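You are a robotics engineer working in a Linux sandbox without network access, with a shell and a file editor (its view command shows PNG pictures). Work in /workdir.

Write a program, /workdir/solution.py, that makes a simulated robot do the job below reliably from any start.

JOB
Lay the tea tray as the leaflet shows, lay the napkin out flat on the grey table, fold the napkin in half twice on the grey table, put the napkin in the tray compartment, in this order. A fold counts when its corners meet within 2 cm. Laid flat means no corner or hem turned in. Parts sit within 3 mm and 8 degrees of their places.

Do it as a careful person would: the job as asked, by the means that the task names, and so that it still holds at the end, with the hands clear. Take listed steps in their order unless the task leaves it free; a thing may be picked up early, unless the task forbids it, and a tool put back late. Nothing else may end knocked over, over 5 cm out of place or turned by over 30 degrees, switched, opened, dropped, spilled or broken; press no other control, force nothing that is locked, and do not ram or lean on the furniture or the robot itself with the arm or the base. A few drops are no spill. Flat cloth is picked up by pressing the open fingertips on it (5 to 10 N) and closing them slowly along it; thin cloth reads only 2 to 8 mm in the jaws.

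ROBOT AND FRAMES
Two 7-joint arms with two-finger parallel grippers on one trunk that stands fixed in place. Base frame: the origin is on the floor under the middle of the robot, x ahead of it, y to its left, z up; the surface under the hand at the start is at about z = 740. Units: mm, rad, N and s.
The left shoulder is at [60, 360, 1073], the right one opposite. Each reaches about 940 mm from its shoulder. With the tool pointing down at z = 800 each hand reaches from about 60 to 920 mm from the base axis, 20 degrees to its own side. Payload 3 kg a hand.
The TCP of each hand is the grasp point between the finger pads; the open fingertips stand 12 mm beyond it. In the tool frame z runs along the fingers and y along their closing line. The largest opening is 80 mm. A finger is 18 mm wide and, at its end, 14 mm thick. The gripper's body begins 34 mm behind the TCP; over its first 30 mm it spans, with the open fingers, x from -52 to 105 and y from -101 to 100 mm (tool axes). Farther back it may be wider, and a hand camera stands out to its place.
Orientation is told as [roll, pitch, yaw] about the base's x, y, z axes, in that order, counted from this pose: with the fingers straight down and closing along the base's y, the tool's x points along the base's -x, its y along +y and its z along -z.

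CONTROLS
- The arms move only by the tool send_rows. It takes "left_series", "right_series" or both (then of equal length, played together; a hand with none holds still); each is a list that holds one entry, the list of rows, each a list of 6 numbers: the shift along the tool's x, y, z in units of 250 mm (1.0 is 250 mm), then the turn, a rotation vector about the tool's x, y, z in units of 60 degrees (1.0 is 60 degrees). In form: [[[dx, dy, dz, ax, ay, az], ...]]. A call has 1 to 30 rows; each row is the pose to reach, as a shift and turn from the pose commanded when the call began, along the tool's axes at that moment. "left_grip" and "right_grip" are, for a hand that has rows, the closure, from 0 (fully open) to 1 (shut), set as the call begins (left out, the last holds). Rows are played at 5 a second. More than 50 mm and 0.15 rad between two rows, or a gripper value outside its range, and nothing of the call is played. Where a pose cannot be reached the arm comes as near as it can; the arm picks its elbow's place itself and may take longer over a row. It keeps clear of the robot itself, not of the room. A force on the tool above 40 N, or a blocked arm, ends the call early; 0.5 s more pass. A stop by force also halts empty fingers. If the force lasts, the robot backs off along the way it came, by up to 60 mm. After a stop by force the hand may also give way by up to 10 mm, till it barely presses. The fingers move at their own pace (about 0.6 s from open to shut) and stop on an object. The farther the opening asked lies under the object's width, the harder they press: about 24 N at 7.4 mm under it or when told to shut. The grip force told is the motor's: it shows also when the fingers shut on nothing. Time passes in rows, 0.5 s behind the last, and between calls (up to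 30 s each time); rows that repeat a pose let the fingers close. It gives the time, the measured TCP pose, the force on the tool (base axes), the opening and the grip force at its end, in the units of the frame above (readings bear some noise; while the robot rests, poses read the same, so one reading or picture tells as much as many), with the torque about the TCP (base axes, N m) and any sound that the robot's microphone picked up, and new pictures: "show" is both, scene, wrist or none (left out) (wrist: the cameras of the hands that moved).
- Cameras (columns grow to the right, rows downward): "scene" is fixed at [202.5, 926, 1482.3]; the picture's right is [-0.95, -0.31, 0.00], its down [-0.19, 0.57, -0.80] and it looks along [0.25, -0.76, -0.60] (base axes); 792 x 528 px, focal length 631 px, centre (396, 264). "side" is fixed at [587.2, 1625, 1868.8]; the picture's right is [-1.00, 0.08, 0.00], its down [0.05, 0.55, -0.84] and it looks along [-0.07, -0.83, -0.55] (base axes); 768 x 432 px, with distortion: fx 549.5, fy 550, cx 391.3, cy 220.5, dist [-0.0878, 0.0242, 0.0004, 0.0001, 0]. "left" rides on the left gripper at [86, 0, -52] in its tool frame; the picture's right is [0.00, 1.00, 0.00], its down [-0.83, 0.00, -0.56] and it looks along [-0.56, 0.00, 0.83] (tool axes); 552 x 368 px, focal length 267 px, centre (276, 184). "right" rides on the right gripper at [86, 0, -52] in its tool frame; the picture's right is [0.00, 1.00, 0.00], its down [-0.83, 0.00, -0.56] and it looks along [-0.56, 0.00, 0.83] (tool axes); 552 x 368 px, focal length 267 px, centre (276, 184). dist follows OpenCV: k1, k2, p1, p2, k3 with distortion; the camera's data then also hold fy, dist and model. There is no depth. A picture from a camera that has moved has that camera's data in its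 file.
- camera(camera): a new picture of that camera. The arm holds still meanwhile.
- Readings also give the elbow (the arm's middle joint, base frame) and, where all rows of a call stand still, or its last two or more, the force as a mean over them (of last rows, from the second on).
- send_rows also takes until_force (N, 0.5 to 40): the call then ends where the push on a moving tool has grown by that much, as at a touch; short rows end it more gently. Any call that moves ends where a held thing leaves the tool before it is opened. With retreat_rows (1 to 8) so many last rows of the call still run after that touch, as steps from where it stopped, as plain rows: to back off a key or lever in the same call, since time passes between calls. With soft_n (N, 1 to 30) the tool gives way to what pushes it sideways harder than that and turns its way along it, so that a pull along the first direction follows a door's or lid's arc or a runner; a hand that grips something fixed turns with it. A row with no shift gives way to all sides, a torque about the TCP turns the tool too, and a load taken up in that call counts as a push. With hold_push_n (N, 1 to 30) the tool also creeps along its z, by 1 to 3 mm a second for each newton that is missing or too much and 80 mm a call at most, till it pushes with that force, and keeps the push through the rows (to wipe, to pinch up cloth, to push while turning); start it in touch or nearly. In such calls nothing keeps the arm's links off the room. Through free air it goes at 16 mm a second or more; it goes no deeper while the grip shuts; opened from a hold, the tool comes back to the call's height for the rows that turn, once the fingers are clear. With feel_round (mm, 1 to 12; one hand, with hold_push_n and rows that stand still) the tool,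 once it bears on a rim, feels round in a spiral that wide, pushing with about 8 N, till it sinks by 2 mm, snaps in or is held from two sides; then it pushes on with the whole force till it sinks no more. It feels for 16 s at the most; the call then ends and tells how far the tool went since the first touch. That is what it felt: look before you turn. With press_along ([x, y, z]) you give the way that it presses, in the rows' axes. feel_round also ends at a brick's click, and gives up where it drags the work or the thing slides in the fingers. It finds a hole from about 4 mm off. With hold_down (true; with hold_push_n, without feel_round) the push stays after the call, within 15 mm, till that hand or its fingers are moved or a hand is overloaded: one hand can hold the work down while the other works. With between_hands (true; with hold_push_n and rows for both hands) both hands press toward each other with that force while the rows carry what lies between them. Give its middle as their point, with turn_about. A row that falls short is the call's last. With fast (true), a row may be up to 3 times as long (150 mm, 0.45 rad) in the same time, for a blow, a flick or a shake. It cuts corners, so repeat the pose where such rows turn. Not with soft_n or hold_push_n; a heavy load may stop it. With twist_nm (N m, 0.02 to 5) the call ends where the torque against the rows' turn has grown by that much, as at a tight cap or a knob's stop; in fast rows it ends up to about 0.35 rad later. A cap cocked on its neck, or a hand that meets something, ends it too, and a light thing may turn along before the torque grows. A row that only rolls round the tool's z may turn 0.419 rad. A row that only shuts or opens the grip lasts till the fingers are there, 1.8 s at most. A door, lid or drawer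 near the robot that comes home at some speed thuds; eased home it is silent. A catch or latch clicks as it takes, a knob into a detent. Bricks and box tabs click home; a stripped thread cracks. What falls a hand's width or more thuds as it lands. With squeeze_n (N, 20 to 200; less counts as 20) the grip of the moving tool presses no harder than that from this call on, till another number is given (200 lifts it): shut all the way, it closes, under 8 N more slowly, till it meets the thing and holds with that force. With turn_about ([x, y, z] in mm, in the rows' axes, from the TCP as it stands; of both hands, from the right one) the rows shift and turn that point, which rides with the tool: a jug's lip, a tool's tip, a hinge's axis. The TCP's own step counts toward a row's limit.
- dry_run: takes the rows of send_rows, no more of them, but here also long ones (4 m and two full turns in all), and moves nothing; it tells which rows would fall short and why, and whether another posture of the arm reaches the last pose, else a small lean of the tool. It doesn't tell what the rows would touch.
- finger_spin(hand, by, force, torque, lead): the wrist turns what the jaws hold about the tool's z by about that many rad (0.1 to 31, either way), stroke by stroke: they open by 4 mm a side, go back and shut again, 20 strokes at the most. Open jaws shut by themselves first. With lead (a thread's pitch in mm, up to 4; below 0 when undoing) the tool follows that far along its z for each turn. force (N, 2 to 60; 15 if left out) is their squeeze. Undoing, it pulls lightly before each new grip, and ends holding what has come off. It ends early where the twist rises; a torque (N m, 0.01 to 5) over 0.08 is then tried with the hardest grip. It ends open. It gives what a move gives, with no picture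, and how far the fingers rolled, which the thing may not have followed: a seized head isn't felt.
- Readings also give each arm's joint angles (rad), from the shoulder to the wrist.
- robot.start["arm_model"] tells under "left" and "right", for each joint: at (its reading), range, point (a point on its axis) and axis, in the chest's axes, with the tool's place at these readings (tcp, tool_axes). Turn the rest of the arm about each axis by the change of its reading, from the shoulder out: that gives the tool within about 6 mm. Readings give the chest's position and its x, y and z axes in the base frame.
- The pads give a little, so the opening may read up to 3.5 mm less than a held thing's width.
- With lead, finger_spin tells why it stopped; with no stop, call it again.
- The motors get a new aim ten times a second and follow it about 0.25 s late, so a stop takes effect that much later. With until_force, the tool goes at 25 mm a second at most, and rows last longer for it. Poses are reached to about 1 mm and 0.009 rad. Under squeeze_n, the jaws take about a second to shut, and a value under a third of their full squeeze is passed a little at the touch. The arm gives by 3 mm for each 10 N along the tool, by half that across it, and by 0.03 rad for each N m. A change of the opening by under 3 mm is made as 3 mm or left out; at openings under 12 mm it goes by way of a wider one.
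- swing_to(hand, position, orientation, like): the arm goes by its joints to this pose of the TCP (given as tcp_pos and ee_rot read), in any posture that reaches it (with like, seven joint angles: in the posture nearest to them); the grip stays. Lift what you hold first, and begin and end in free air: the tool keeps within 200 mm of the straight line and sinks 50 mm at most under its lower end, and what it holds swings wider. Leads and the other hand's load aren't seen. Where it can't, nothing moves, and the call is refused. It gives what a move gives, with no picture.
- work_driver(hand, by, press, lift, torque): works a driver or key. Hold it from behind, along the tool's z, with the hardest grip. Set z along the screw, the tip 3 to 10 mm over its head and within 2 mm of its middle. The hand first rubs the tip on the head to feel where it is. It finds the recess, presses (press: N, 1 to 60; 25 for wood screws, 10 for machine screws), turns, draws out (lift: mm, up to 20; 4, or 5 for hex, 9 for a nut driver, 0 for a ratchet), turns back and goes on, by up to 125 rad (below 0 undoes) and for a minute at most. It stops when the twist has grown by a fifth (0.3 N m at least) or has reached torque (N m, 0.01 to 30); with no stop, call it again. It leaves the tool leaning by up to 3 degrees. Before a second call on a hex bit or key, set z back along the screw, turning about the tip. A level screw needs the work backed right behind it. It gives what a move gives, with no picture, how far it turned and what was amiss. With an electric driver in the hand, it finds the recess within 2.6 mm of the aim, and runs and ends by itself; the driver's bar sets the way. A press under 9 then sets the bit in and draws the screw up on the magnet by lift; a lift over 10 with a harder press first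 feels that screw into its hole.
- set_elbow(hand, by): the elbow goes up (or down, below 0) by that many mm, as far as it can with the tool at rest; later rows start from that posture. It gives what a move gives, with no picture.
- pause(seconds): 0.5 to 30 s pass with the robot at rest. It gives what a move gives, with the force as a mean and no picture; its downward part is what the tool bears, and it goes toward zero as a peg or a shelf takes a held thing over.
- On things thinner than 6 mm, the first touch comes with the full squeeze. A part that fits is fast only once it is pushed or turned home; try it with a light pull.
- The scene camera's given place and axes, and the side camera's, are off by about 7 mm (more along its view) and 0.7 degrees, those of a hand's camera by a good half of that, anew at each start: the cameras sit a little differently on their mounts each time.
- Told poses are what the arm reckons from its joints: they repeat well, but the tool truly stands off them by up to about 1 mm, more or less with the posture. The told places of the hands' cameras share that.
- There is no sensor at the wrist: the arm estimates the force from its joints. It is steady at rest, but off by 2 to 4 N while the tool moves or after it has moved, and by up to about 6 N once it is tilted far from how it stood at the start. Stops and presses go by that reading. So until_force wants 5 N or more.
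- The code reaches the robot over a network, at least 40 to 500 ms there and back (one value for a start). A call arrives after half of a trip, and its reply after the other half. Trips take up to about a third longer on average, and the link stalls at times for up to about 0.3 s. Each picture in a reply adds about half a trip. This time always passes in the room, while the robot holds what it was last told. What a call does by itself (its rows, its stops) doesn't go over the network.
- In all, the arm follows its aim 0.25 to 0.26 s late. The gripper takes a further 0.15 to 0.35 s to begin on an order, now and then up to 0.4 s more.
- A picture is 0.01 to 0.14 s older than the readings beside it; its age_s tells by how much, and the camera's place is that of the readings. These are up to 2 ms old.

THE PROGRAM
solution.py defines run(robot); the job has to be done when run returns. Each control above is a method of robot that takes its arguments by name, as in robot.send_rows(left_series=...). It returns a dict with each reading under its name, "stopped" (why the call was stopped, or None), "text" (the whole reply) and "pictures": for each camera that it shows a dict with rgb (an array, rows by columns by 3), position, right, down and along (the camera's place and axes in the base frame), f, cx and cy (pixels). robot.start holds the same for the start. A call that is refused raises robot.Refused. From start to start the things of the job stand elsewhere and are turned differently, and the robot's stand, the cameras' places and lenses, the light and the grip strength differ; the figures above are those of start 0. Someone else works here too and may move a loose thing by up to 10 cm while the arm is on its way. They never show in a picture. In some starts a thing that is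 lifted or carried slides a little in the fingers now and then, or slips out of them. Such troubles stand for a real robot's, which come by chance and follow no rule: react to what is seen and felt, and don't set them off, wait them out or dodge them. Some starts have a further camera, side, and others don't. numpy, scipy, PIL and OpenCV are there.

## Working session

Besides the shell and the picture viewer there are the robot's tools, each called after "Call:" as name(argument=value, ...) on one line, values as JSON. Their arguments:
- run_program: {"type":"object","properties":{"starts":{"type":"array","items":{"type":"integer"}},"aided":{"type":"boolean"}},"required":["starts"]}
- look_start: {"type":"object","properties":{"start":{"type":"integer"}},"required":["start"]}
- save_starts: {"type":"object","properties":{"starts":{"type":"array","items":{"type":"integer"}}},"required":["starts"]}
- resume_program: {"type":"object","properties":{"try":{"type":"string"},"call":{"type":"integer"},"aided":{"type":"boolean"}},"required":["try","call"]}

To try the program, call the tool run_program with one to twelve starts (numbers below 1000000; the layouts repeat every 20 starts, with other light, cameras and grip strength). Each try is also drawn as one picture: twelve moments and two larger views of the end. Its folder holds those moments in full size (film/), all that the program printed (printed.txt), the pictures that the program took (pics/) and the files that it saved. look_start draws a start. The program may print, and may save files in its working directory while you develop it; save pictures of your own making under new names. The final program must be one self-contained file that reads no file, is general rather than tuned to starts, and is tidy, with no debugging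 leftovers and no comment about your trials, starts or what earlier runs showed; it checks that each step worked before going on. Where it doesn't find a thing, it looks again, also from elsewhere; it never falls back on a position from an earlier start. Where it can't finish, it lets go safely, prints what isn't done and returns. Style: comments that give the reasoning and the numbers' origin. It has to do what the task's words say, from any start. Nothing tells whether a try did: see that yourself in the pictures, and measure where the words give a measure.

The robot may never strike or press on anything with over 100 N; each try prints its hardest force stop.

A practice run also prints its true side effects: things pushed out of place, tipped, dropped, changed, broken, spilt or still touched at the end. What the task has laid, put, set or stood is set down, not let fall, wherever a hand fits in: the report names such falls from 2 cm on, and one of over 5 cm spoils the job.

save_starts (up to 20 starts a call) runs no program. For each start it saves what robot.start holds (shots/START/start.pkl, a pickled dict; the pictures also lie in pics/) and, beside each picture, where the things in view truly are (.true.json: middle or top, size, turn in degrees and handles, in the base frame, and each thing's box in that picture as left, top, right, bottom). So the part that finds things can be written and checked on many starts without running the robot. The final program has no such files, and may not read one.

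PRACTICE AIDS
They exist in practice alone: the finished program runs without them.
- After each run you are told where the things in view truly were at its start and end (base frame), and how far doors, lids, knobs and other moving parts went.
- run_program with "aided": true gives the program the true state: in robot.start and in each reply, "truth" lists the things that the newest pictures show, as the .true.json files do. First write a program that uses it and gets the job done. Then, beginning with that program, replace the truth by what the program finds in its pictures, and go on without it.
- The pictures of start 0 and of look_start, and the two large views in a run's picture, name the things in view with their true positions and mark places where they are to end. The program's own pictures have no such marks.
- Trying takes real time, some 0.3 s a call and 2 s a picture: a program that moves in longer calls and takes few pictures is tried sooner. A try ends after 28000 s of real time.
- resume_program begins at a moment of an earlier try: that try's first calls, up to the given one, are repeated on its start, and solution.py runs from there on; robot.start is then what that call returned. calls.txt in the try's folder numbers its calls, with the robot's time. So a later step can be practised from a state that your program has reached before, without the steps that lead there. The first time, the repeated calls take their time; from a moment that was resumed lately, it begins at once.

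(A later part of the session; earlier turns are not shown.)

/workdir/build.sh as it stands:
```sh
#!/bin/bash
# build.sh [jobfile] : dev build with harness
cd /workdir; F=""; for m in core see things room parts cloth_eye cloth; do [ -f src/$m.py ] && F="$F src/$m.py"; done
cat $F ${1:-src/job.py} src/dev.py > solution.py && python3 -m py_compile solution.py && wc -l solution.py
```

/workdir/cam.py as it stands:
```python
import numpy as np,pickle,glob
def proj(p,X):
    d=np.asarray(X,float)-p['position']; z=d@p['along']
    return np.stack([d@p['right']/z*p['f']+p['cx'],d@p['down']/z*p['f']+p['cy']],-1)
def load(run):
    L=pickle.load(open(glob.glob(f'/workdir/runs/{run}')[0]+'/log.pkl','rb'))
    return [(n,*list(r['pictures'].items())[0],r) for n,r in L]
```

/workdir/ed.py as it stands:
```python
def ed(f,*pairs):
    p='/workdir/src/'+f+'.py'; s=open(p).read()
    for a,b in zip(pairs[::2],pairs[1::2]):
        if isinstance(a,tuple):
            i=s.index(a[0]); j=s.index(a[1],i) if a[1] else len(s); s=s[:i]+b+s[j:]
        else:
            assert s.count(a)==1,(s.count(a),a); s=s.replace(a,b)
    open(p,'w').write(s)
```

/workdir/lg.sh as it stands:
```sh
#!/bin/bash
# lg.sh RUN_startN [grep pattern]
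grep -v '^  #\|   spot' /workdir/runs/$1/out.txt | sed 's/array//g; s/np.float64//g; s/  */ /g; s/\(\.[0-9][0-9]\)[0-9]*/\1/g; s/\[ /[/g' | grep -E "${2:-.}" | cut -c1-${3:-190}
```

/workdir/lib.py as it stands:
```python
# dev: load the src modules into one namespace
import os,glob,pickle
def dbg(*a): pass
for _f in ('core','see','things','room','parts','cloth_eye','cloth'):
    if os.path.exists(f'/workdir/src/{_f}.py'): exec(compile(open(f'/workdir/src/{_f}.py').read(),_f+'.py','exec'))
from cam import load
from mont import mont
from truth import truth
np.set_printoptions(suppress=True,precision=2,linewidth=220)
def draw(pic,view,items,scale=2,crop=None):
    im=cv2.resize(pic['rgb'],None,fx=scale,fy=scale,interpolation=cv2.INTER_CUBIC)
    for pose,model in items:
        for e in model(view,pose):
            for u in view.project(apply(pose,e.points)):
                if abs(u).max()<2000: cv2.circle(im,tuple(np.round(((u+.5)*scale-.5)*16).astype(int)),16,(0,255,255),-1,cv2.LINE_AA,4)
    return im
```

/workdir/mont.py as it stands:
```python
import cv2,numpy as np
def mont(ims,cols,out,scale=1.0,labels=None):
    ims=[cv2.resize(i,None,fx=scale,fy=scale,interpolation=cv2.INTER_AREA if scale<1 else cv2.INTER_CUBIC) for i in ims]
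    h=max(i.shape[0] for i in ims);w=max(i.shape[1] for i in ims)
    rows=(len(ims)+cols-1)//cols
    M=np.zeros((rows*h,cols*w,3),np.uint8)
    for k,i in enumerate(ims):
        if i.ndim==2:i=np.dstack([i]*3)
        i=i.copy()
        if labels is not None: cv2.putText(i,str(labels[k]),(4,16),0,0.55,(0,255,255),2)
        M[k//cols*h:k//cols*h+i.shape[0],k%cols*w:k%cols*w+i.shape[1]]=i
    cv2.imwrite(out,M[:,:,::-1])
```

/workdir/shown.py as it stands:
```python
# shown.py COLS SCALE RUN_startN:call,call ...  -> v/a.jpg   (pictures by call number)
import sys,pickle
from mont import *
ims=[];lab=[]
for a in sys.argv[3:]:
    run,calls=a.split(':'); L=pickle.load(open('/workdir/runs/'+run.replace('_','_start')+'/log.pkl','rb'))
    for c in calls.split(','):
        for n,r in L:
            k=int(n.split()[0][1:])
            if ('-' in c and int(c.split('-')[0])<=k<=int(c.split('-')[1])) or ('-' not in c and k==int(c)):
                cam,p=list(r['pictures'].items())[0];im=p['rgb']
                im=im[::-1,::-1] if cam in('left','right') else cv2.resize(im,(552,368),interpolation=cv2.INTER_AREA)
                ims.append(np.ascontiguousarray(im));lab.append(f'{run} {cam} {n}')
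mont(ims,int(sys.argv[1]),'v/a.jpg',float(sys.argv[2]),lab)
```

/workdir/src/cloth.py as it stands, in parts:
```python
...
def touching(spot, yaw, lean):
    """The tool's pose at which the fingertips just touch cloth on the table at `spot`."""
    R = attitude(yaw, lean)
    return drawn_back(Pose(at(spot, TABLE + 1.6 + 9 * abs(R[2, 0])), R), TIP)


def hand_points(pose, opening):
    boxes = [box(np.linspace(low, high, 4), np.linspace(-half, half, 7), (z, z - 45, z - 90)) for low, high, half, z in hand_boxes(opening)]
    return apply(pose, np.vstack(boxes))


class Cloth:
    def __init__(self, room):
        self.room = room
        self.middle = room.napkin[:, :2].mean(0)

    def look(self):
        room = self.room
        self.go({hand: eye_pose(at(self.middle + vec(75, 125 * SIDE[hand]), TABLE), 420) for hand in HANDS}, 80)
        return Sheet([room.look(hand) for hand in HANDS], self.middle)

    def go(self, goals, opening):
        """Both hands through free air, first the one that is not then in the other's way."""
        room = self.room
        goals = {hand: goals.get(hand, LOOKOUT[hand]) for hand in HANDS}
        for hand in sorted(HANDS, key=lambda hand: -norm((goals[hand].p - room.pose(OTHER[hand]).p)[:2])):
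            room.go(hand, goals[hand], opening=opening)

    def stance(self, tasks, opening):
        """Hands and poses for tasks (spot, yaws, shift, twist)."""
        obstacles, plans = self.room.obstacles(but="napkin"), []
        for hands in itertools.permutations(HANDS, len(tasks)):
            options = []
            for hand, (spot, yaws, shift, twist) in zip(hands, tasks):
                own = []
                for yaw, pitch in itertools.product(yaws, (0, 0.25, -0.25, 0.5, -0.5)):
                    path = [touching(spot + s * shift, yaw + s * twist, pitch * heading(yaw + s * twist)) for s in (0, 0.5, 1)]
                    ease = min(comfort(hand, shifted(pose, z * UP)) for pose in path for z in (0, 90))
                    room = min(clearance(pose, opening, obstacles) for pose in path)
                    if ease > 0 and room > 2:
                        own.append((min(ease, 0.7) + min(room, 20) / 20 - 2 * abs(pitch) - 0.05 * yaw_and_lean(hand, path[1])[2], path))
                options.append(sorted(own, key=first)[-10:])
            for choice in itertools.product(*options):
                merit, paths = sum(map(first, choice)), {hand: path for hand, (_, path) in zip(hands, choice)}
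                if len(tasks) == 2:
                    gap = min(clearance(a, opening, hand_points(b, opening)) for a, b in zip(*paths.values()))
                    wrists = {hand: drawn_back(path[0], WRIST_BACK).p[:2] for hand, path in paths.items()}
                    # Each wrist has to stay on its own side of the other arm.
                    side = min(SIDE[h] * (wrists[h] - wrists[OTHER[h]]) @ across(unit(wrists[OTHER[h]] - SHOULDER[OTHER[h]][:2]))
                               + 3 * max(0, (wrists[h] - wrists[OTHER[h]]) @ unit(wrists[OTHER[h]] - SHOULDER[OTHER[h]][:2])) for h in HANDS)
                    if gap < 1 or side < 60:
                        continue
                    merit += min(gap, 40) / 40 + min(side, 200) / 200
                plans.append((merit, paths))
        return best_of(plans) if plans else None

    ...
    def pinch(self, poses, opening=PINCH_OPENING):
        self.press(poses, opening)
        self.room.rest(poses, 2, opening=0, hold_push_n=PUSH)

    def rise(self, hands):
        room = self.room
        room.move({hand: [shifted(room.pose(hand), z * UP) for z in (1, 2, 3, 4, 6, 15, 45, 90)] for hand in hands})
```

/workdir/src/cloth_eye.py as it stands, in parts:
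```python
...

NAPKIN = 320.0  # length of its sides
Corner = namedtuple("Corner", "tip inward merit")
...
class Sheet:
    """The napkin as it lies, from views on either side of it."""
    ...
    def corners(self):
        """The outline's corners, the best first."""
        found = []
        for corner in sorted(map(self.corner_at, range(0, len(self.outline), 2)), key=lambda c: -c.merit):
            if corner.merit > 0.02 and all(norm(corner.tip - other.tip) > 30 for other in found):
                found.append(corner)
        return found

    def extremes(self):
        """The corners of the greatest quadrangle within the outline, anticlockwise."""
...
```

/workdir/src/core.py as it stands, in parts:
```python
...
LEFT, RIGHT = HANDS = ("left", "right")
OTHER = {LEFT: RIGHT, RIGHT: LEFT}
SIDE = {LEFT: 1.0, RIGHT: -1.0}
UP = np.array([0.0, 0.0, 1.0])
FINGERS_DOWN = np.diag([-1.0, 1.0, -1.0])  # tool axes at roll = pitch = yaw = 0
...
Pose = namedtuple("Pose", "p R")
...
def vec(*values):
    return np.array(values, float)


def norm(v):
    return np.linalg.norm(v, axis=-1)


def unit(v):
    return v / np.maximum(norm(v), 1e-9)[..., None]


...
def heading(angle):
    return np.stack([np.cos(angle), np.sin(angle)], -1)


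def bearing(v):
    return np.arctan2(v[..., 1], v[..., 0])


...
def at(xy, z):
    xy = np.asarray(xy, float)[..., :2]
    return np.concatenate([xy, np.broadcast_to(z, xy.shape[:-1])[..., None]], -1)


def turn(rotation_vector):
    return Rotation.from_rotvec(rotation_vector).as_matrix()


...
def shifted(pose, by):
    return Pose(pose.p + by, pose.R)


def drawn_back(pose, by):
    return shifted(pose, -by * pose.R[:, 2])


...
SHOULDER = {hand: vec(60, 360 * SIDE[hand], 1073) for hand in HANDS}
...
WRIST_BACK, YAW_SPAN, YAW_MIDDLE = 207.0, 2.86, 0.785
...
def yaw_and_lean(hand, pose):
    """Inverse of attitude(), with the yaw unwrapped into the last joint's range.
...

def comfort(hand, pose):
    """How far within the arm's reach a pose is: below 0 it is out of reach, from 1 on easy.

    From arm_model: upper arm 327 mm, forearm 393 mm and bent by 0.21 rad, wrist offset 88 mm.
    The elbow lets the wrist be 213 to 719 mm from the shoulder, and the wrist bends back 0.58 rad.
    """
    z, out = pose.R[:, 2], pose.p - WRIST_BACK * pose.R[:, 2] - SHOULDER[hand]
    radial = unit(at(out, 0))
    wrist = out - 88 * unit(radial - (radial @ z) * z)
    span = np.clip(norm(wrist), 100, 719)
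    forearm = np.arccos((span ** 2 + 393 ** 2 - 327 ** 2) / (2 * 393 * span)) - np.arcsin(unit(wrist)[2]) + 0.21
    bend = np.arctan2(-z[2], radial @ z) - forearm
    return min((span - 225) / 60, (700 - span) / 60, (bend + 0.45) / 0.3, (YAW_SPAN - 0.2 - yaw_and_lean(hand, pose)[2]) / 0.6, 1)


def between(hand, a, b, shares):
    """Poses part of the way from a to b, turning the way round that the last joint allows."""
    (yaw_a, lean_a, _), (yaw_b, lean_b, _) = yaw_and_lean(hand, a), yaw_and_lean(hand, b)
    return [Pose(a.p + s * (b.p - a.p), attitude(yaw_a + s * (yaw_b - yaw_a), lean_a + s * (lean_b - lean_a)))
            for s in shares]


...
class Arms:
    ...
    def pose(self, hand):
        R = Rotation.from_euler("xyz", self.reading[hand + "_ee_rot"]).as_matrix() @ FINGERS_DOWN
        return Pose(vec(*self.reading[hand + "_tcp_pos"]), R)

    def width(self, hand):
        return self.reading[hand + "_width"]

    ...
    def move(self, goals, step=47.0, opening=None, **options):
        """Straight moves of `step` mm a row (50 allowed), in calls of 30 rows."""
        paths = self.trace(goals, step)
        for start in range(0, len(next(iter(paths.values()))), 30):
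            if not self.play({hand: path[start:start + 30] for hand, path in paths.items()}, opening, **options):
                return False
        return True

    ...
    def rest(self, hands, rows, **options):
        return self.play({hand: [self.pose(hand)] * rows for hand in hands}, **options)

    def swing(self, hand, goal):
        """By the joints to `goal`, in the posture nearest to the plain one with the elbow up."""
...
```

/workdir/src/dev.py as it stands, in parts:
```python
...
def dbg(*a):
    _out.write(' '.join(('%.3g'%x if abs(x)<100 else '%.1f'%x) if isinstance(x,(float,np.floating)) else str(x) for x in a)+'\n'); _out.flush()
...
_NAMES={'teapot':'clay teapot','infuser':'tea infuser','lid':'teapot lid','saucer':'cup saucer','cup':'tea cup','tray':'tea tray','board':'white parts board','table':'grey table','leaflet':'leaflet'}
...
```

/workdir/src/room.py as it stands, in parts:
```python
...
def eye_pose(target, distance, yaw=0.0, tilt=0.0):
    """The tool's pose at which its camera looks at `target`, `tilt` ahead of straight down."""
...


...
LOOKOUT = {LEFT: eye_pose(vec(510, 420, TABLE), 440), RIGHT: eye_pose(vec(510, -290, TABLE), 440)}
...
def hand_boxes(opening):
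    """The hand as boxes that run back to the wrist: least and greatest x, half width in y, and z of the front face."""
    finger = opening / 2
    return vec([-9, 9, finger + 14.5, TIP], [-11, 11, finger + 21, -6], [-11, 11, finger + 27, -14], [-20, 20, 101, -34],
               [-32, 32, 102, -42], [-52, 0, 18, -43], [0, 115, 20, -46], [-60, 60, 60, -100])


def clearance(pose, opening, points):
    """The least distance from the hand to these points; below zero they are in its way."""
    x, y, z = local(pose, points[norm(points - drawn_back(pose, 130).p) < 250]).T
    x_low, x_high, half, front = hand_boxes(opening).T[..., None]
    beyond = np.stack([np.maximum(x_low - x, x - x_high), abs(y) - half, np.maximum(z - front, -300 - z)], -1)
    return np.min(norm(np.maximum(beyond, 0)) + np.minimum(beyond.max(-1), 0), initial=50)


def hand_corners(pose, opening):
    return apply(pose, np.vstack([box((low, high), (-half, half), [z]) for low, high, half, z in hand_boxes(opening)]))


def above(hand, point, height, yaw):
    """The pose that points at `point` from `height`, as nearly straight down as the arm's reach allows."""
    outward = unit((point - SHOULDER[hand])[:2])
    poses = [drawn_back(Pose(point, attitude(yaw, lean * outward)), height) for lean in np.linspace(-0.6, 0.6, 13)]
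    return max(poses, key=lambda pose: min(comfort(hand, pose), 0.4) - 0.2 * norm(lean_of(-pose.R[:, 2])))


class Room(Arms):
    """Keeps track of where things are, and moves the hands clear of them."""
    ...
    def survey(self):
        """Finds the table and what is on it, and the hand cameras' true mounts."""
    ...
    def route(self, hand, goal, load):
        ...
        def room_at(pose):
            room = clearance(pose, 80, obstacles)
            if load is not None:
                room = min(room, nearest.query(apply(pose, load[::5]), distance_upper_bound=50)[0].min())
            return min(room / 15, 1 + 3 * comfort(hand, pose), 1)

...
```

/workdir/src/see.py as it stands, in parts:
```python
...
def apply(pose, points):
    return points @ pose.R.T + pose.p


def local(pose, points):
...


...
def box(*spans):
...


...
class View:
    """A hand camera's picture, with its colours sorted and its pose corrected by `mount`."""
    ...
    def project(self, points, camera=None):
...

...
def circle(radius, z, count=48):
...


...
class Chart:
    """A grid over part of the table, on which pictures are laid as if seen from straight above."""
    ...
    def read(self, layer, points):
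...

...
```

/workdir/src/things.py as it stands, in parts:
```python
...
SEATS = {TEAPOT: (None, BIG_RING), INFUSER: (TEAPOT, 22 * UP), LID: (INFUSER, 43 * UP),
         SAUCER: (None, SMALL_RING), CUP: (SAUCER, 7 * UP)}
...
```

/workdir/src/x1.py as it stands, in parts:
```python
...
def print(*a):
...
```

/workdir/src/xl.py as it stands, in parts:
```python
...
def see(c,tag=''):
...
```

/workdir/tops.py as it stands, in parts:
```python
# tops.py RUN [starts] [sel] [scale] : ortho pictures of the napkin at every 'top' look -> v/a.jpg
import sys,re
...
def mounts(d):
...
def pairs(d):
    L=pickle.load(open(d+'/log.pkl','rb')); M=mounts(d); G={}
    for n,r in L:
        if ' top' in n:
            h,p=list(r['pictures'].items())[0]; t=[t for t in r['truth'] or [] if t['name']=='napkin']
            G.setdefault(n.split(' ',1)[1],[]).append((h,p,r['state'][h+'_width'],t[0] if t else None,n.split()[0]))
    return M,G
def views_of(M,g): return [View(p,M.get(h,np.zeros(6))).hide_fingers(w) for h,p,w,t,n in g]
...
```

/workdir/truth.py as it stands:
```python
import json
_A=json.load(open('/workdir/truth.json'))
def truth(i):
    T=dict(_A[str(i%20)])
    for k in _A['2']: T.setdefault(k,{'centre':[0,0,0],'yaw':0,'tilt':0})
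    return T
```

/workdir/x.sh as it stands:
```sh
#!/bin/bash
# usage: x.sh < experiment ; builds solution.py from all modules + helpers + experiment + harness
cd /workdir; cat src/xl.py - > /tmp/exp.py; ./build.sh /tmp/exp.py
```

View /workdir/v/a.jpg

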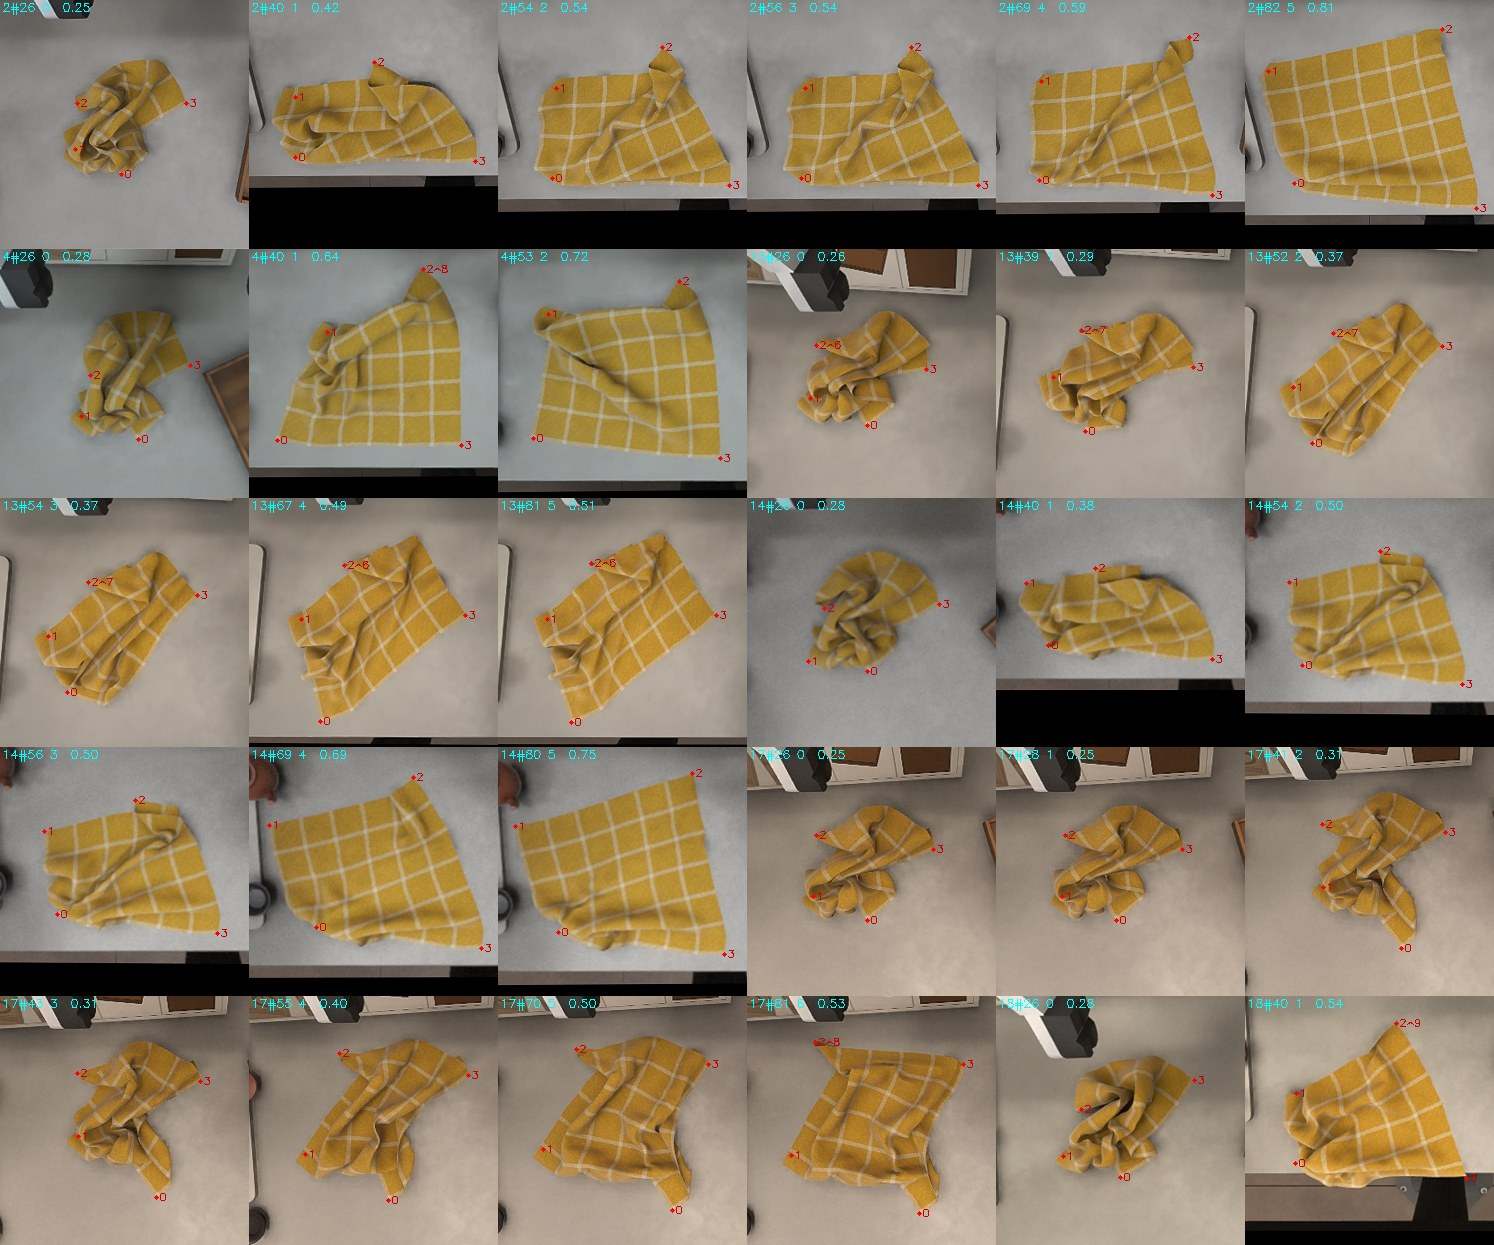

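```bash
cd /workdir; ls runs/026_start13/film | head -20; python3 - <<'E'
import cv2,glob
from mont import *
ims=[cv2.imread(sorted(glob.glob(f'runs/{r}/film/*'))[k])[...,::-1] for r,k in (('026_start13',-1),('026_start18',-1),('022_start3',4),('026_start2',-2))]
print([i.shape for i in ims])
mont([cv2.resize(i,(780,520)) for i in ims],2,'v/a.jpg',1,['13','18','022','2'])
E
```

```text
00_0s.png
01_18s.png
02_31s.png
03_55s.png
04_67s.png
05_82s.png
06_95s.png
07_110s.png
08_123s.png
09_150s.png
10_169s.png
11_182s.png
[(400, 640, 3), (400, 640, 3), (400, 640, 3), (400, 640, 3)]
```

View /workdir/v/a.jpg

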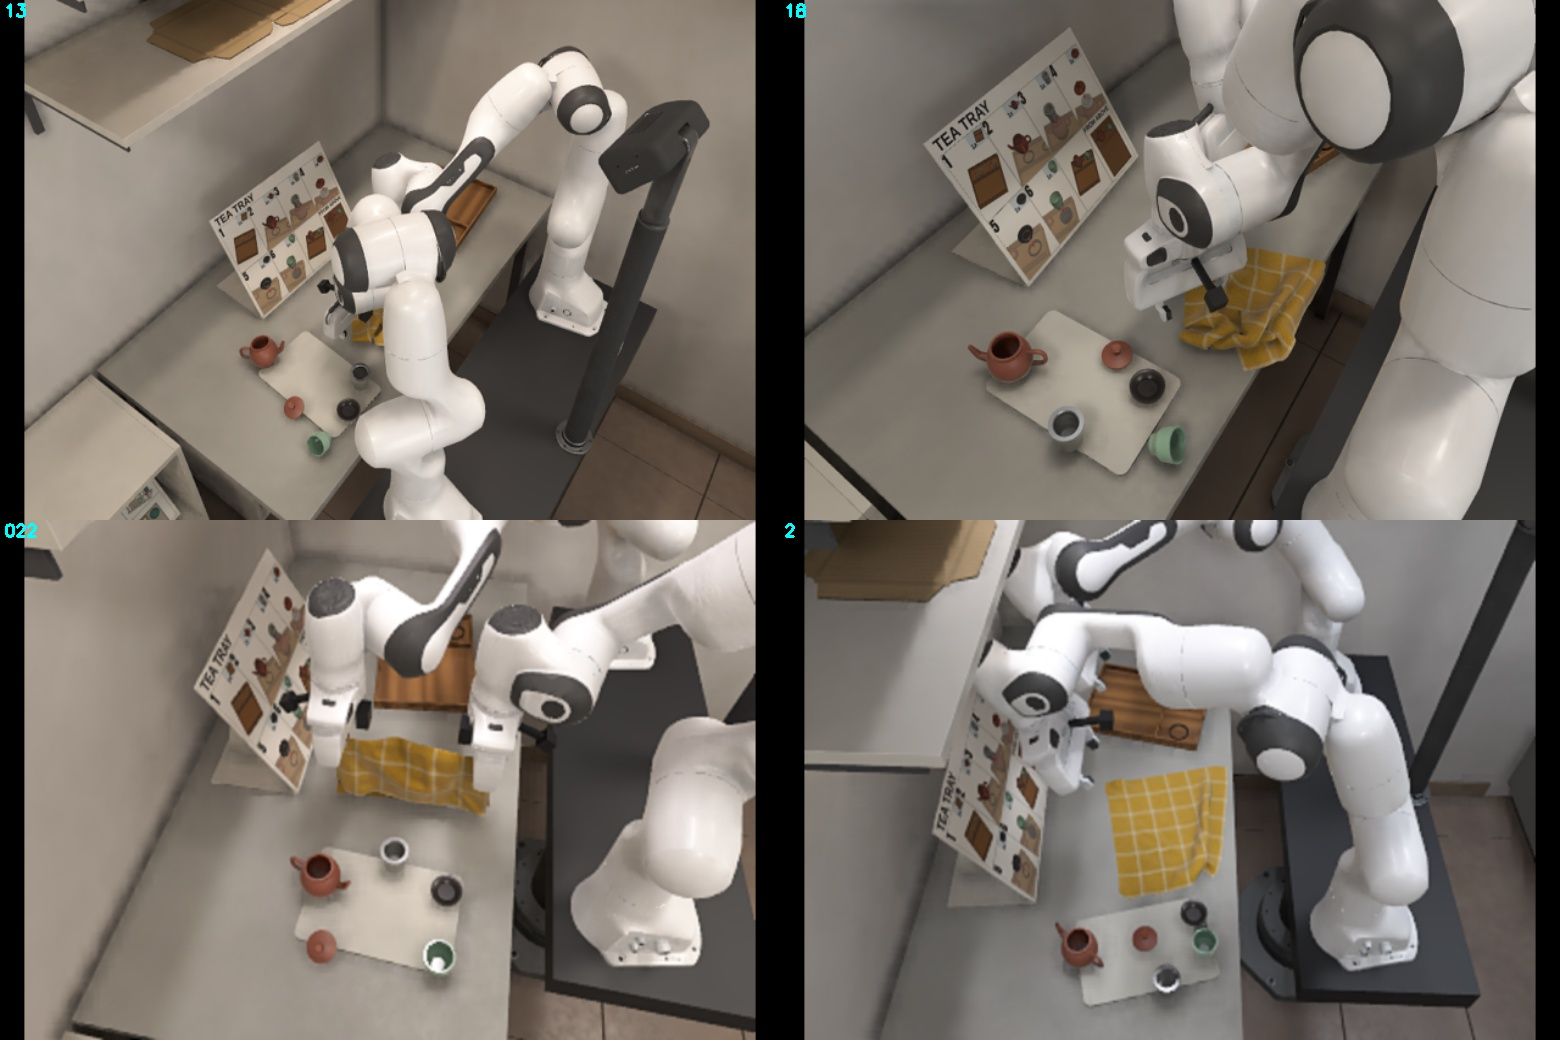

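```bash
cd /workdir; python3 - <<'E'
from ed import ed
ed('core',('def comfort(hand, pose):','def between('),'''def wrist_of(hand, pose):
    """Where the forearm ends, and how steeply it runs down to there with the elbow up.

    From arm_model: the upper arm is 327 mm long, the forearm 393 mm, and it ends 88 mm off the tool's axis.
    """
    z, out = pose.R[:, 2], drawn_back(pose, WRIST_BACK).p - SHOULDER[hand]
    radial = unit(at(out, 0))
    wrist = out - 88 * unit(radial - (radial @ z) * z)
    span = np.clip(norm(wrist), 100, 719)
    return SHOULDER[hand] + wrist, np.arccos((span ** 2 + 393 ** 2 - 327 ** 2) / (2 * 393 * span)) - np.arcsin(unit(wrist)[2])


def comfort(hand, pose):
    """How far within the arm's reach a pose is: below 0 it is out of reach, from 1 on easy.

    The elbow's range lets the wrist be 213 to 719 mm from the shoulder. The wrist
    bends back by 0.58 rad from the forearm's end, which is itself bent by 0.21 rad.
    """
    (wrist, slope), z = wrist_of(hand, pose), pose.R[:, 2]
    out = wrist - SHOULDER[hand]
    bend = np.arctan2(-z[2], unit(at(out, 0)) @ z) - slope - 0.21
    return min((norm(out) - 225) / 60, (700 - norm(out)) / 60, (bend + 0.45) / 0.3,
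               (YAW_SPAN - 0.2 - yaw_and_lean(hand, pose)[2]) / 0.6, 1)


''')
ed('room','''def above(hand''','''def arm_balls(hand, pose):
    """Centres and radii of balls that fill the arm from the hand up to the elbow. The forearm bulges inward."""
    (wrist, slope), top = wrist_of(hand, pose), drawn_back(pose, WRIST_BACK).p
    inward = SIDE[hand] * np.cross(pose.R[:, 2], unit(top - wrist))
    upward = np.sin(slope) * UP - np.cos(slope) * unit(at(wrist - SHOULDER[hand], 0))
    balls = [(drawn_back(pose, back).p, 52) for back in (110, 155, 200, 245)]
    balls += [(wrist + up * upward + aside * inward, radius) for up, aside, radius in
              ((0, 0, 56), (0, 75, 52), (70, 85, 42), (140, 80, 40), (210, 40, 58), (290, 0, 62), (393, 0, 100))]
    return map(np.array, zip(*balls))


def arm_gap(poses, opening):
    """The least distance between the two arms, with the hands at these poses."""
    balls = {hand: tuple(arm_balls(hand, poses[hand])) for hand in HANDS}
    (left, left_radii), (right, right_radii) = balls.values()
    gaps = [np.min(norm(left[:, None] - right) - left_radii[:, None] - right_radii)]
    shell = np.vstack([box(np.linspace(low, high, 4), np.linspace(-half, half, 7), (z, z - 40))
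                       for low, high, half, z in hand_boxes(opening)])
    for hand in HANDS:
        gaps.append(clearance(poses[OTHER[hand]], opening, apply(poses[hand], shell)))
        gaps.append(clearance(poses[OTHER[hand]], opening, *balls[hand]))
    return min(gaps)


def above(hand''',
('def clearance(','def hand_corners'),'''def clearance(pose, opening, points, radii=0.0):
    """The least distance from the hand to these points or balls, up to 50 mm; below zero they are in its way."""
    near = norm(points - drawn_back(pose, 70).p) - radii < 200
    x, y, z = local(pose, points[near]).T
    x_low, x_high, half, front = hand_boxes(opening).T[..., None]
    back = np.where(front > -100, -115, -280)
    beyond = np.stack([np.maximum(x_low - x, x - x_high), abs(y) - half, np.maximum(z - front, back - z)], -1)
    distances = norm(np.maximum(beyond, 0)) + np.minimum(beyond.max(-1), 0)
    return np.min(distances - np.broadcast_to(radii, near.shape)[near], initial=50)


''','norm(points - drawn_back(pose, 70).p) - radii < 200','norm(points - drawn_back(pose, 130).p) - radii < 230',
'''"""The hand as boxes that run back to the wrist: least and greatest x, half width in y, and z of the front face."""''',
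'''"""Fingers, palm, camera and wrist as boxes: least and greatest x, half width in y, and z of the front face."""''',
'[-60, 60, 60, -100]','[-55, 55, 55, -100]',
'''            room = clearance(pose, 80, obstacles)
''','''            room = min(clearance(pose, 80, obstacles), arm_gap({hand: pose, OTHER[hand]: self.pose(OTHER[hand])}, 80) / 2)
''')
ed('cloth',('def hand_points','class Cloth'),'',
'vec(75, 125 * SIDE[hand])','vec(75, 170 * SIDE[hand])',
('        for hand in sorted(HANDS, key=lambda hand: -norm(','    def stance'),'''        gaps = {hand: arm_gap({hand: goals[hand], OTHER[hand]: room.pose(OTHER[hand])}, 80) for hand in HANDS}
        leading, following = sorted(HANDS, key=lambda hand: (-gaps[hand], SIDE[hand] * (room.pose(hand).p - goals[hand].p)[1]))
        if gaps[leading] < 40:
            room.go(following, LOOKOUT[following])
        for hand in (leading, following):
            room.go(hand, goals[hand], opening=opening)

''',
('                    gap = min(clearance(a','                plans.append'),'''                    gap = min(arm_gap({hand: path[k] for hand, path in paths.items()}, opening) for k in (0, 2))
                    if gap < 10:
                        continue
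                    merit += gap / 25
''','[-10:]','[-6:]')
E
python3 - <<'E'
exec(open('lib.py').read())
import re,time
for run in ('026_start2','026_start4','026_start13','026_start14','026_start18','022_start3','021_start3'):
    P={}; mn=99
    for l in open(f'runs/{run}/out.txt'):
        for h,p,r in re.findall(r' ([LR])\[(.*?)\]\[(.*?)\]',l):
            P[LEFT if h=='L' else RIGHT]=Pose(vec(*eval(p)),Rotation.from_euler('xyz',eval(r)).as_matrix()@FINGERS_DOWN)
        if len(P)==2:
            t=time.time(); g=arm_gap(P,80); t=time.time()-t
            if 'other arm' in l: print(run,l.split()[0],round(g),'HIT' if 'hand on' in l else '')
            mn=min(mn,g)
    print(run,'min',round(mn),t)
E
```

```text
026_start2 #85 -13 
026_start2 #87 -13 
026_start2 min -13 0.0015103816986083984
026_start4 #56 -9 
026_start4 #58 -10 
026_start4 min -10 0.0014240741729736328
026_start13 #85 -5 HIT
026_start13 #87 -6 HIT
026_start13 min -41 0.00164031982421875
026_start14 #83 -53 
026_start14 #85 -53 
026_start14 min -53 0.0017170906066894531
026_start18 #43 -18 
026_start18 #45 -18 
026_start18 min -18 0.0015673637390136719
022_start3 min -22 0.0011534690856933594
021_start3 min -25 0.0010883808135986328
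```

```bash
cd /workdir; python3 - <<'E'
from ed import ed
ed('xl',('def variant','    front=room'),'''import os,re,glob,json
START=int(os.getcwd().split('start')[-1]) if 'start' in os.getcwd() else 0
def setup(robot,parts=True):
    room=Room(robot)
    for f in sorted(glob.glob('/workdir/runs/*_start%d/out.txt'%START)):
        for l in open(f):
            if l.startswith('MOUNT'): room.mount[l.split()[1]]=vec(*re.search(r'\\[(.*?)\\]',l).group(1).split())/[1,1,1,57,57,57]
    if len(room.mount)<2: room.mount={}; room.survey()
    else:
        for h in HANDS: dbg('MOUNT',h,room.mount[h]*[1,1,1,57,57,57])
    T=json.load(open('/workdir/truth.json'))[str(START%20)]
    P=lambda n,dy=0:Pose(at(T[n].get('centre',T[n].get('top')),740),turn(np.radians(T[n]['yaw']+dy)*UP))
    room.table=P('grey table',-90); room.tray=P('tea tray'); room.leaflet=P('leaflet',90)
    if 'white parts board' in T: room.board=P('white parts board',90)
    if parts:
        for p in SEATS:
            if _NAMES[p.name] in T: room.parts[p]=shifted(P(_NAMES[p.name]),8*UP)
    room.napkin=vec(T['napkin']['centre']); c=Cloth(room)
''')
E
cat >> src/xl.py <<'E'
def pic(room,h,tag,k=None):
    SPY.tag=tag; room.robot.camera(camera=h); SPY.tag=''
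    dbg('PIC',tag,'call',SPY.n,room.pose(h).p,'w',room.width(h),SPY.truth['napkin']['own_corners'][k] if k is not None else '')
def home(room):
    for h in HANDS: room.swing(h,LOOKOUT[h])
E
./x.sh <<'E'
def run(robot):
    room,c=setup(robot); home(room)
    s=see(c); Q=s.extremes()
    T=s.true[1]; inw=heading(bearing(s.true[3]-s.true[2])+np.pi/4); 
    hinge=T+inw*((s.outline-T)@inw).min(); dbg('HINGE',hinge,T,inw)
    yaw=bearing(inw); g=touching(hinge+22*inw,yaw,(0,0))
    c.pinch({LEFT:g}); pic(room,LEFT,'shut',1)
    # side view by the right hand
    e=eye_pose(at(hinge,750),330,np.radians(110),1.0); dbg(comfort(RIGHT,e),arm_gap({LEFT:g,RIGHT:e},80))
    room.go(RIGHT,e); pic(room,RIGHT,'shut',1)
    for tilt in (0,.4,.8):
        room.move({LEFT:shifted(touching(hinge+22*inw,yaw,tilt*inw),6*UP)},step=5); pic(room,LEFT,'tilt%.1f'%tilt,1); pic(room,RIGHT,'tilt',1)
    room.move({LEFT:shifted(touching(hinge+22*inw,yaw,(0,0)),2*UP)},step=5)
    room.rest([LEFT],3,opening=44); pic(room,RIGHT,'open',1)
    c.rise([LEFT]); pic(room,LEFT,'up',1); pic(room,RIGHT,'up',1)
    room.go(RIGHT,LOOKOUT[RIGHT]); see(c)
E
```

```text
1564 solution.py
```

Call:
resume_program(try="026_start2", call=82, aided=true)

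```text
start 2: the program ran to its end; ended at 229 s after 35 calls; force stops 0; side effects: none; picture: runs/027_start2/film.png
truly, at the start (base frame, mm): tea tray middle [515.0, -254.0, 752.0], turned 79.0 degrees; clay teapot middle [615.0, 443.0, 779.0], turned 145.0 degrees; tea infuser middle [436.0, 505.0, 773.0], turned -90.0 degrees; teapot lid middle [485.0, 409.0, 763.0], turned -137.0 degrees; cup saucer middle [383.0, 351.0, 756.0], turned -161.0 degrees; tea cup middle [361.0, 426.0, 769.0], turned -144.0 degrees; napkin middle [503.0, 99.0, 762.0], its own corners [[417.0, 90.0, 741.0], [461.0, 169.0, 741.0], [540.0, 165.0, 741.0], [539.0, -22.0, 741.0]], 25% lying open; grey table top [635.0, 58.0, 740.0], turned 90.0 degrees; tray compartment top [569.0, -265.0, 748.0], turned 79.0 degrees; leaflet middle [841.0, 131.0, 873.0], turned -86.0 degrees; white parts board middle [483.0, 425.0, 744.0], turned -76.0 degrees
truly, at the end (base frame, mm): tea tray middle [515.0, -254.0, 752.0], turned 79.0 degrees; clay teapot middle [615.0, 443.0, 779.0], turned 145.0 degrees; tea infuser middle [436.0, 505.0, 773.0], turned -90.0 degrees; teapot lid middle [485.0, 409.0, 763.0], turned -137.0 degrees; cup saucer middle [383.0, 351.0, 756.0], turned -161.0 degrees; tea cup middle [361.0, 426.0, 769.0], turned -144.0 degrees; napkin middle [439.0, 136.0, 744.0], its own corners [[346.0, 263.0, 741.0], [536.0, 319.0, 741.0], [618.0, 17.0, 742.0], [307.0, -49.0, 741.0]], 82% lying open; grey table top [635.0, 58.0, 740.0], turned 90.0 degrees; tray compartment top [569.0, -265.0, 748.0], turned 79.0 degrees; leaflet middle [841.0, 131.0, 873.0], turned -86.0 degrees; white parts board middle [483.0, 425.0, 744.0], turned -76.0 degrees
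truly, parts that move: pizza box left lid wing turns from 90 (shut) to 0 (open) degrees: 0 at the start, 0 to 0 on the way, 0 at the end
```

```bash
cd /workdir; ./lg.sh 027_start2; python3 shown.py 4 0.7 027_2:1-200
```

```text
MOUNT left [-2.1 -3.3 3.2 0.1 -0.2 0. ]
MOUNT right [2. 0.8 5.9 -0.1 -0.3 -0.5]
MID [485. 100.]
SEE 0 call 6 spread 0.82 [([301, -59], 0.85), ([608, 3], 0.63), ([326, 247], 0.26), ([539, 306], 0.17)]
NAP [[341, 255, 741], [535, 300, 741], [607, 1, 742], [299, -58, 741]] 0.81 769.0 [199.2 307.5 313.6 315.8] 
HINGE [539.5 306.6] [535. 300.] [-0.6 -0.8]
PIC shut call 13 [528. 288.4 753.6] w 1.9 [537.0, 314.0, 747.0]
1 50
PIC shut call 15 [600.1 139.7 914.4] w 80.2 [537.0, 314.0, 747.0]
PIC tilt0.0 call 17 [526.1 288.3 755.8] w 1.9 [536.0, 314.0, 750.0]
PIC tilt call 18 [600.3 139.5 914.4] w 80.2 [536.0, 314.0, 750.0]
PIC tilt0.4 call 20 [524.8 283.5 762.9] w 1.9 [533.0, 309.0, 768.0]
PIC tilt call 21 [600.6 139.2 914.5] w 80.2 [533.0, 309.0, 768.0]
PIC tilt0.8 call 23 [521.9 282. 762.5] w 1.9 [527.0, 304.0, 779.0]
PIC tilt call 24 [600.5 139.2 914.6] w 80.2 [527.0, 304.0, 779.0]
PIC open call 27 [600.6 139.4 914.5] w 80.2 [536.0, 319.0, 741.0]
PIC up call 29 [527.4 288.5 844.6] w 43.7 [536.0, 319.0, 741.0]
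PIC up call 30 [600.9 139.4 914.2] w 80.2 [536.0, 319.0, 741.0]
SEE 1 call 35 spread 0.83 [([619, 19], 0.68), ([308, -50], 0.66), ([544, 323], 0.53), ([334, 252], 0.19)]
NAP [[346, 263, 741], [536, 319, 741], [618, 17, 742], [307, -49, 741]] 0.82 771.0 [198.1 312.9 317.9 314.4] 
```

View /workdir/v/a.jpg

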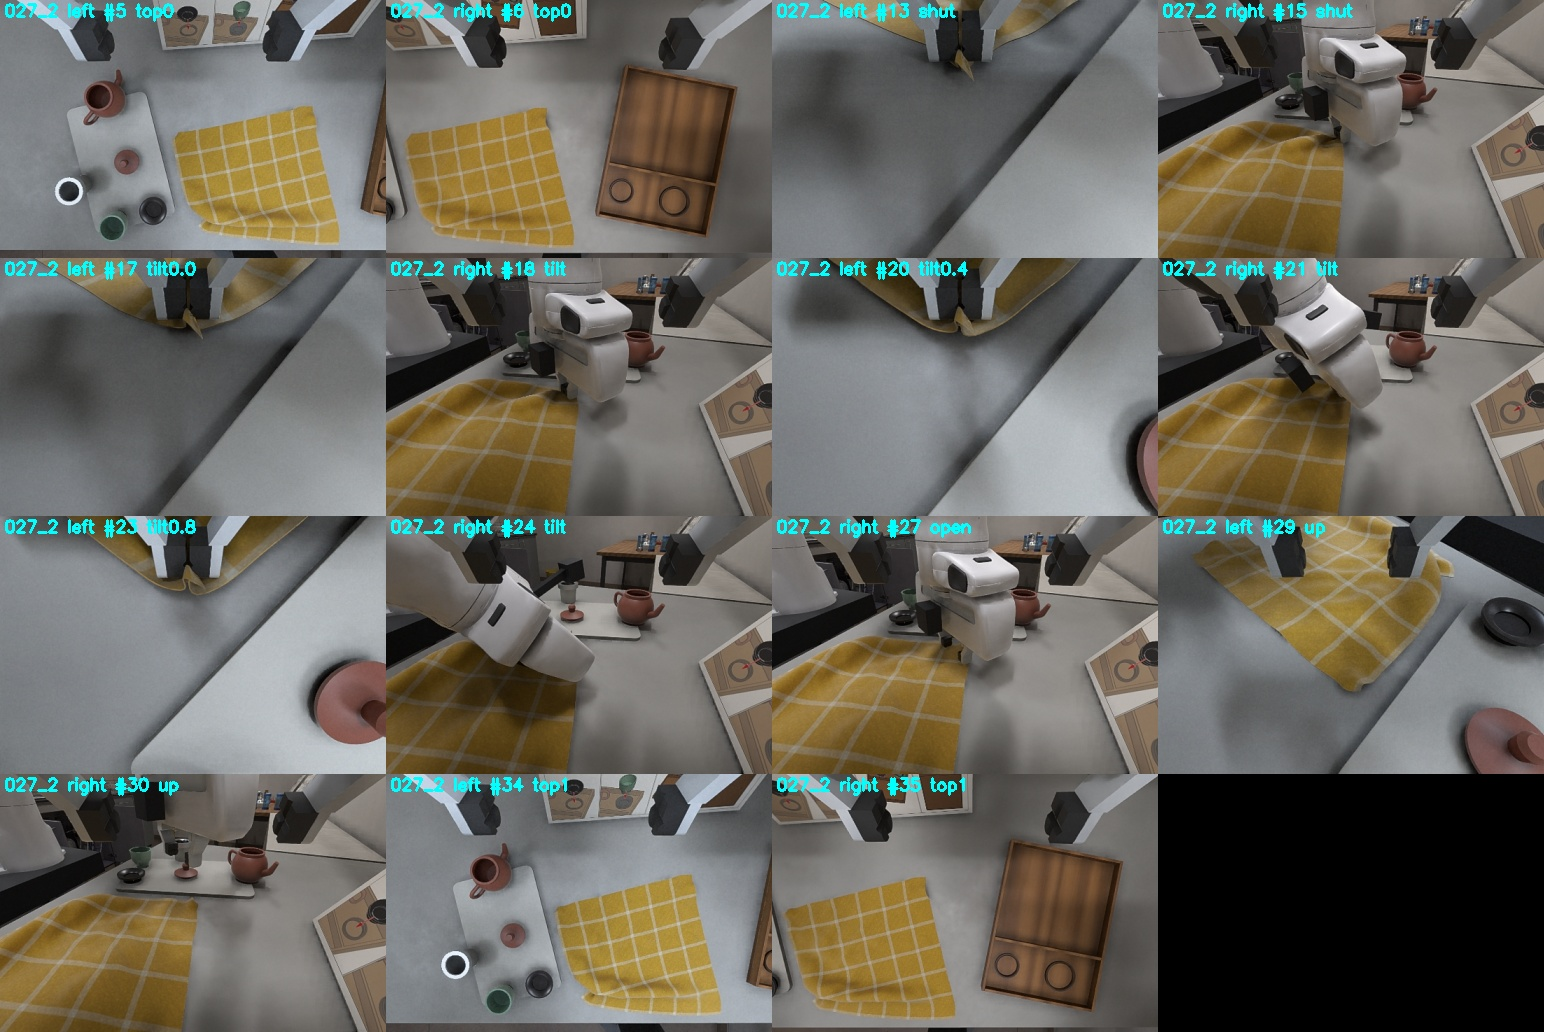

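```bash
cd /workdir; cat > zoom.py <<'E'
# zoom.py half scale RUN_N:call:corner ...  ortho crops round true corners
import sys
sys.argv,A=sys.argv[:1],sys.argv[1:]
__name__='x'; exec(open('/workdir/tops.py').read())
half,sc=float(A[0]),float(A[1]); ims=[];lab=[]
for a in A[2:]:
    run,calls,ks=a.split(':'); d='/workdir/runs/'+run.replace('_','_start'); M=mounts(d); L=pickle.load(open(d+'/log.pkl','rb'))
    for call in calls.split(','):
      for n,r in L:
        if n.split()[0]=='#'+call:
          for k in ks:
            h,p=list(r['pictures'].items())[0]; v=View(p,M[h]); C=vec(*[t for t in r['truth'] if t['name']=='napkin'][0]['own_corners'])
            c=C[int(k)] if k!='m' else C.mean(0)
            ch=Chart(c,vec(half,half),1/sc); px=v.project(at(ch.points,741)).astype(np.float32)
            im=cv2.remap(p['rgb'],px[...,0],px[...,1],cv2.INTER_CUBIC); im=np.ascontiguousarray(np.clip(im*(160/np.percentile(im[...,2],85)),0,255).astype(np.uint8)[::-1,::-1])
            for q in C: cv2.circle(im,tuple((((c-q)[1::-1]+half)*sc).astype(int)),2,(255,0,0),-1)
            ims.append(im[:int(2*half*sc),:int(2*half*sc)]); lab.append(f'{run}#{call}:{k}')
mont(ims,min(len(ims),int(1560/(2*half*sc))),'/workdir/v/a.jpg',1,lab)
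E
python3 zoom.py 50 3.5 027_2:5,29,34:1 027_2:6:23 027_2:35:23 026_13:80:1
```

```text
(no output)
```

View /workdir/v/a.jpg

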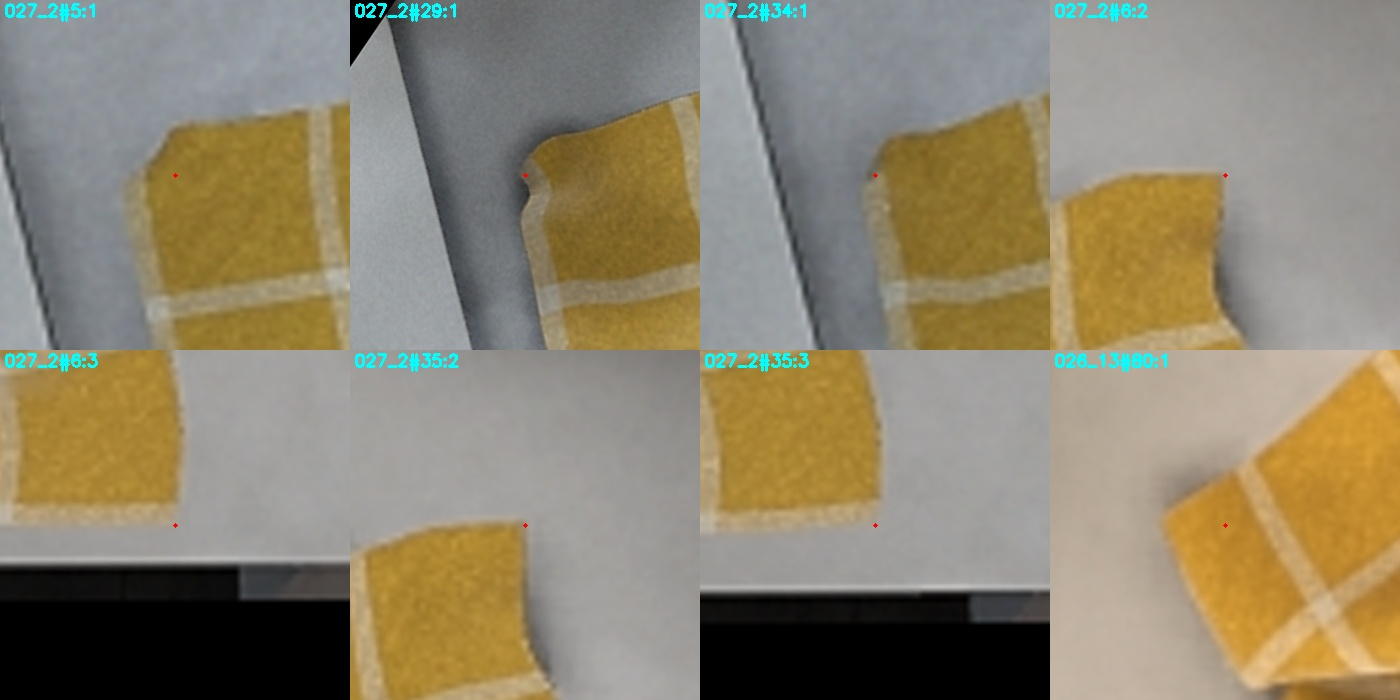

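```bash
cd /workdir
sed -i 's/^NAPKIN = 320.0/NAPKIN = 315.0/' src/cloth_eye.py
cat > /tmp/t11.py <<'E'
__name__='x'; exec(open('/workdir/tops.py').read())
import time
ims=[]
for d in sorted(glob.glob('/workdir/runs/026_start*')):
    M,G=pairs(d)
    for tag,g in list(G.items())[:3:2]:
        V=views_of(M,g); t=g[0][3]; mid=vec(*t['corners']).mean(0)[:2]; t0=time.time(); s=Sheet(V,mid); C=s.corners(); t0=time.time()-t0
        sc=1.1; ch=Chart(mid,vec(175,175),1/sc); o=[]
        for v in V:
            px=v.project(at(ch.points,741)).astype(np.float32); im=cv2.remap(v.picture['rgb'],px[...,0],px[...,1],cv2.INTER_CUBIC); o.append(im*(150/np.percentile(im[...,2],85)))
        im=np.ascontiguousarray(np.clip((o[0]+o[1])/2,0,255).astype(np.uint8)[::-1,::-1]); U=lambda p:((mid-p[...,:2]+175)*sc)[...,::-1].astype(np.int32)
        cv2.polylines(im,[U(s.outline)],True,(0,0,255),1)
        for c in C: cv2.circle(im,tuple(U(c.tip)),4,(0,255,0),1); cv2.putText(im,'%.2f'%c.merit,tuple(U(c.tip-14*c.inward)),0,.4,(0,90,0),1)
        for c in t['own_corners']: cv2.circle(im,tuple(U(vec(*c))),2,(255,0,0),-1)
        ims.append(im[:384,:384])
print(t0); mont(ims,4,'/workdir/v/a.jpg',1,['']*len(ims))
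E
python3 /tmp/t11.py
```

```text
0.18472862243652344
```

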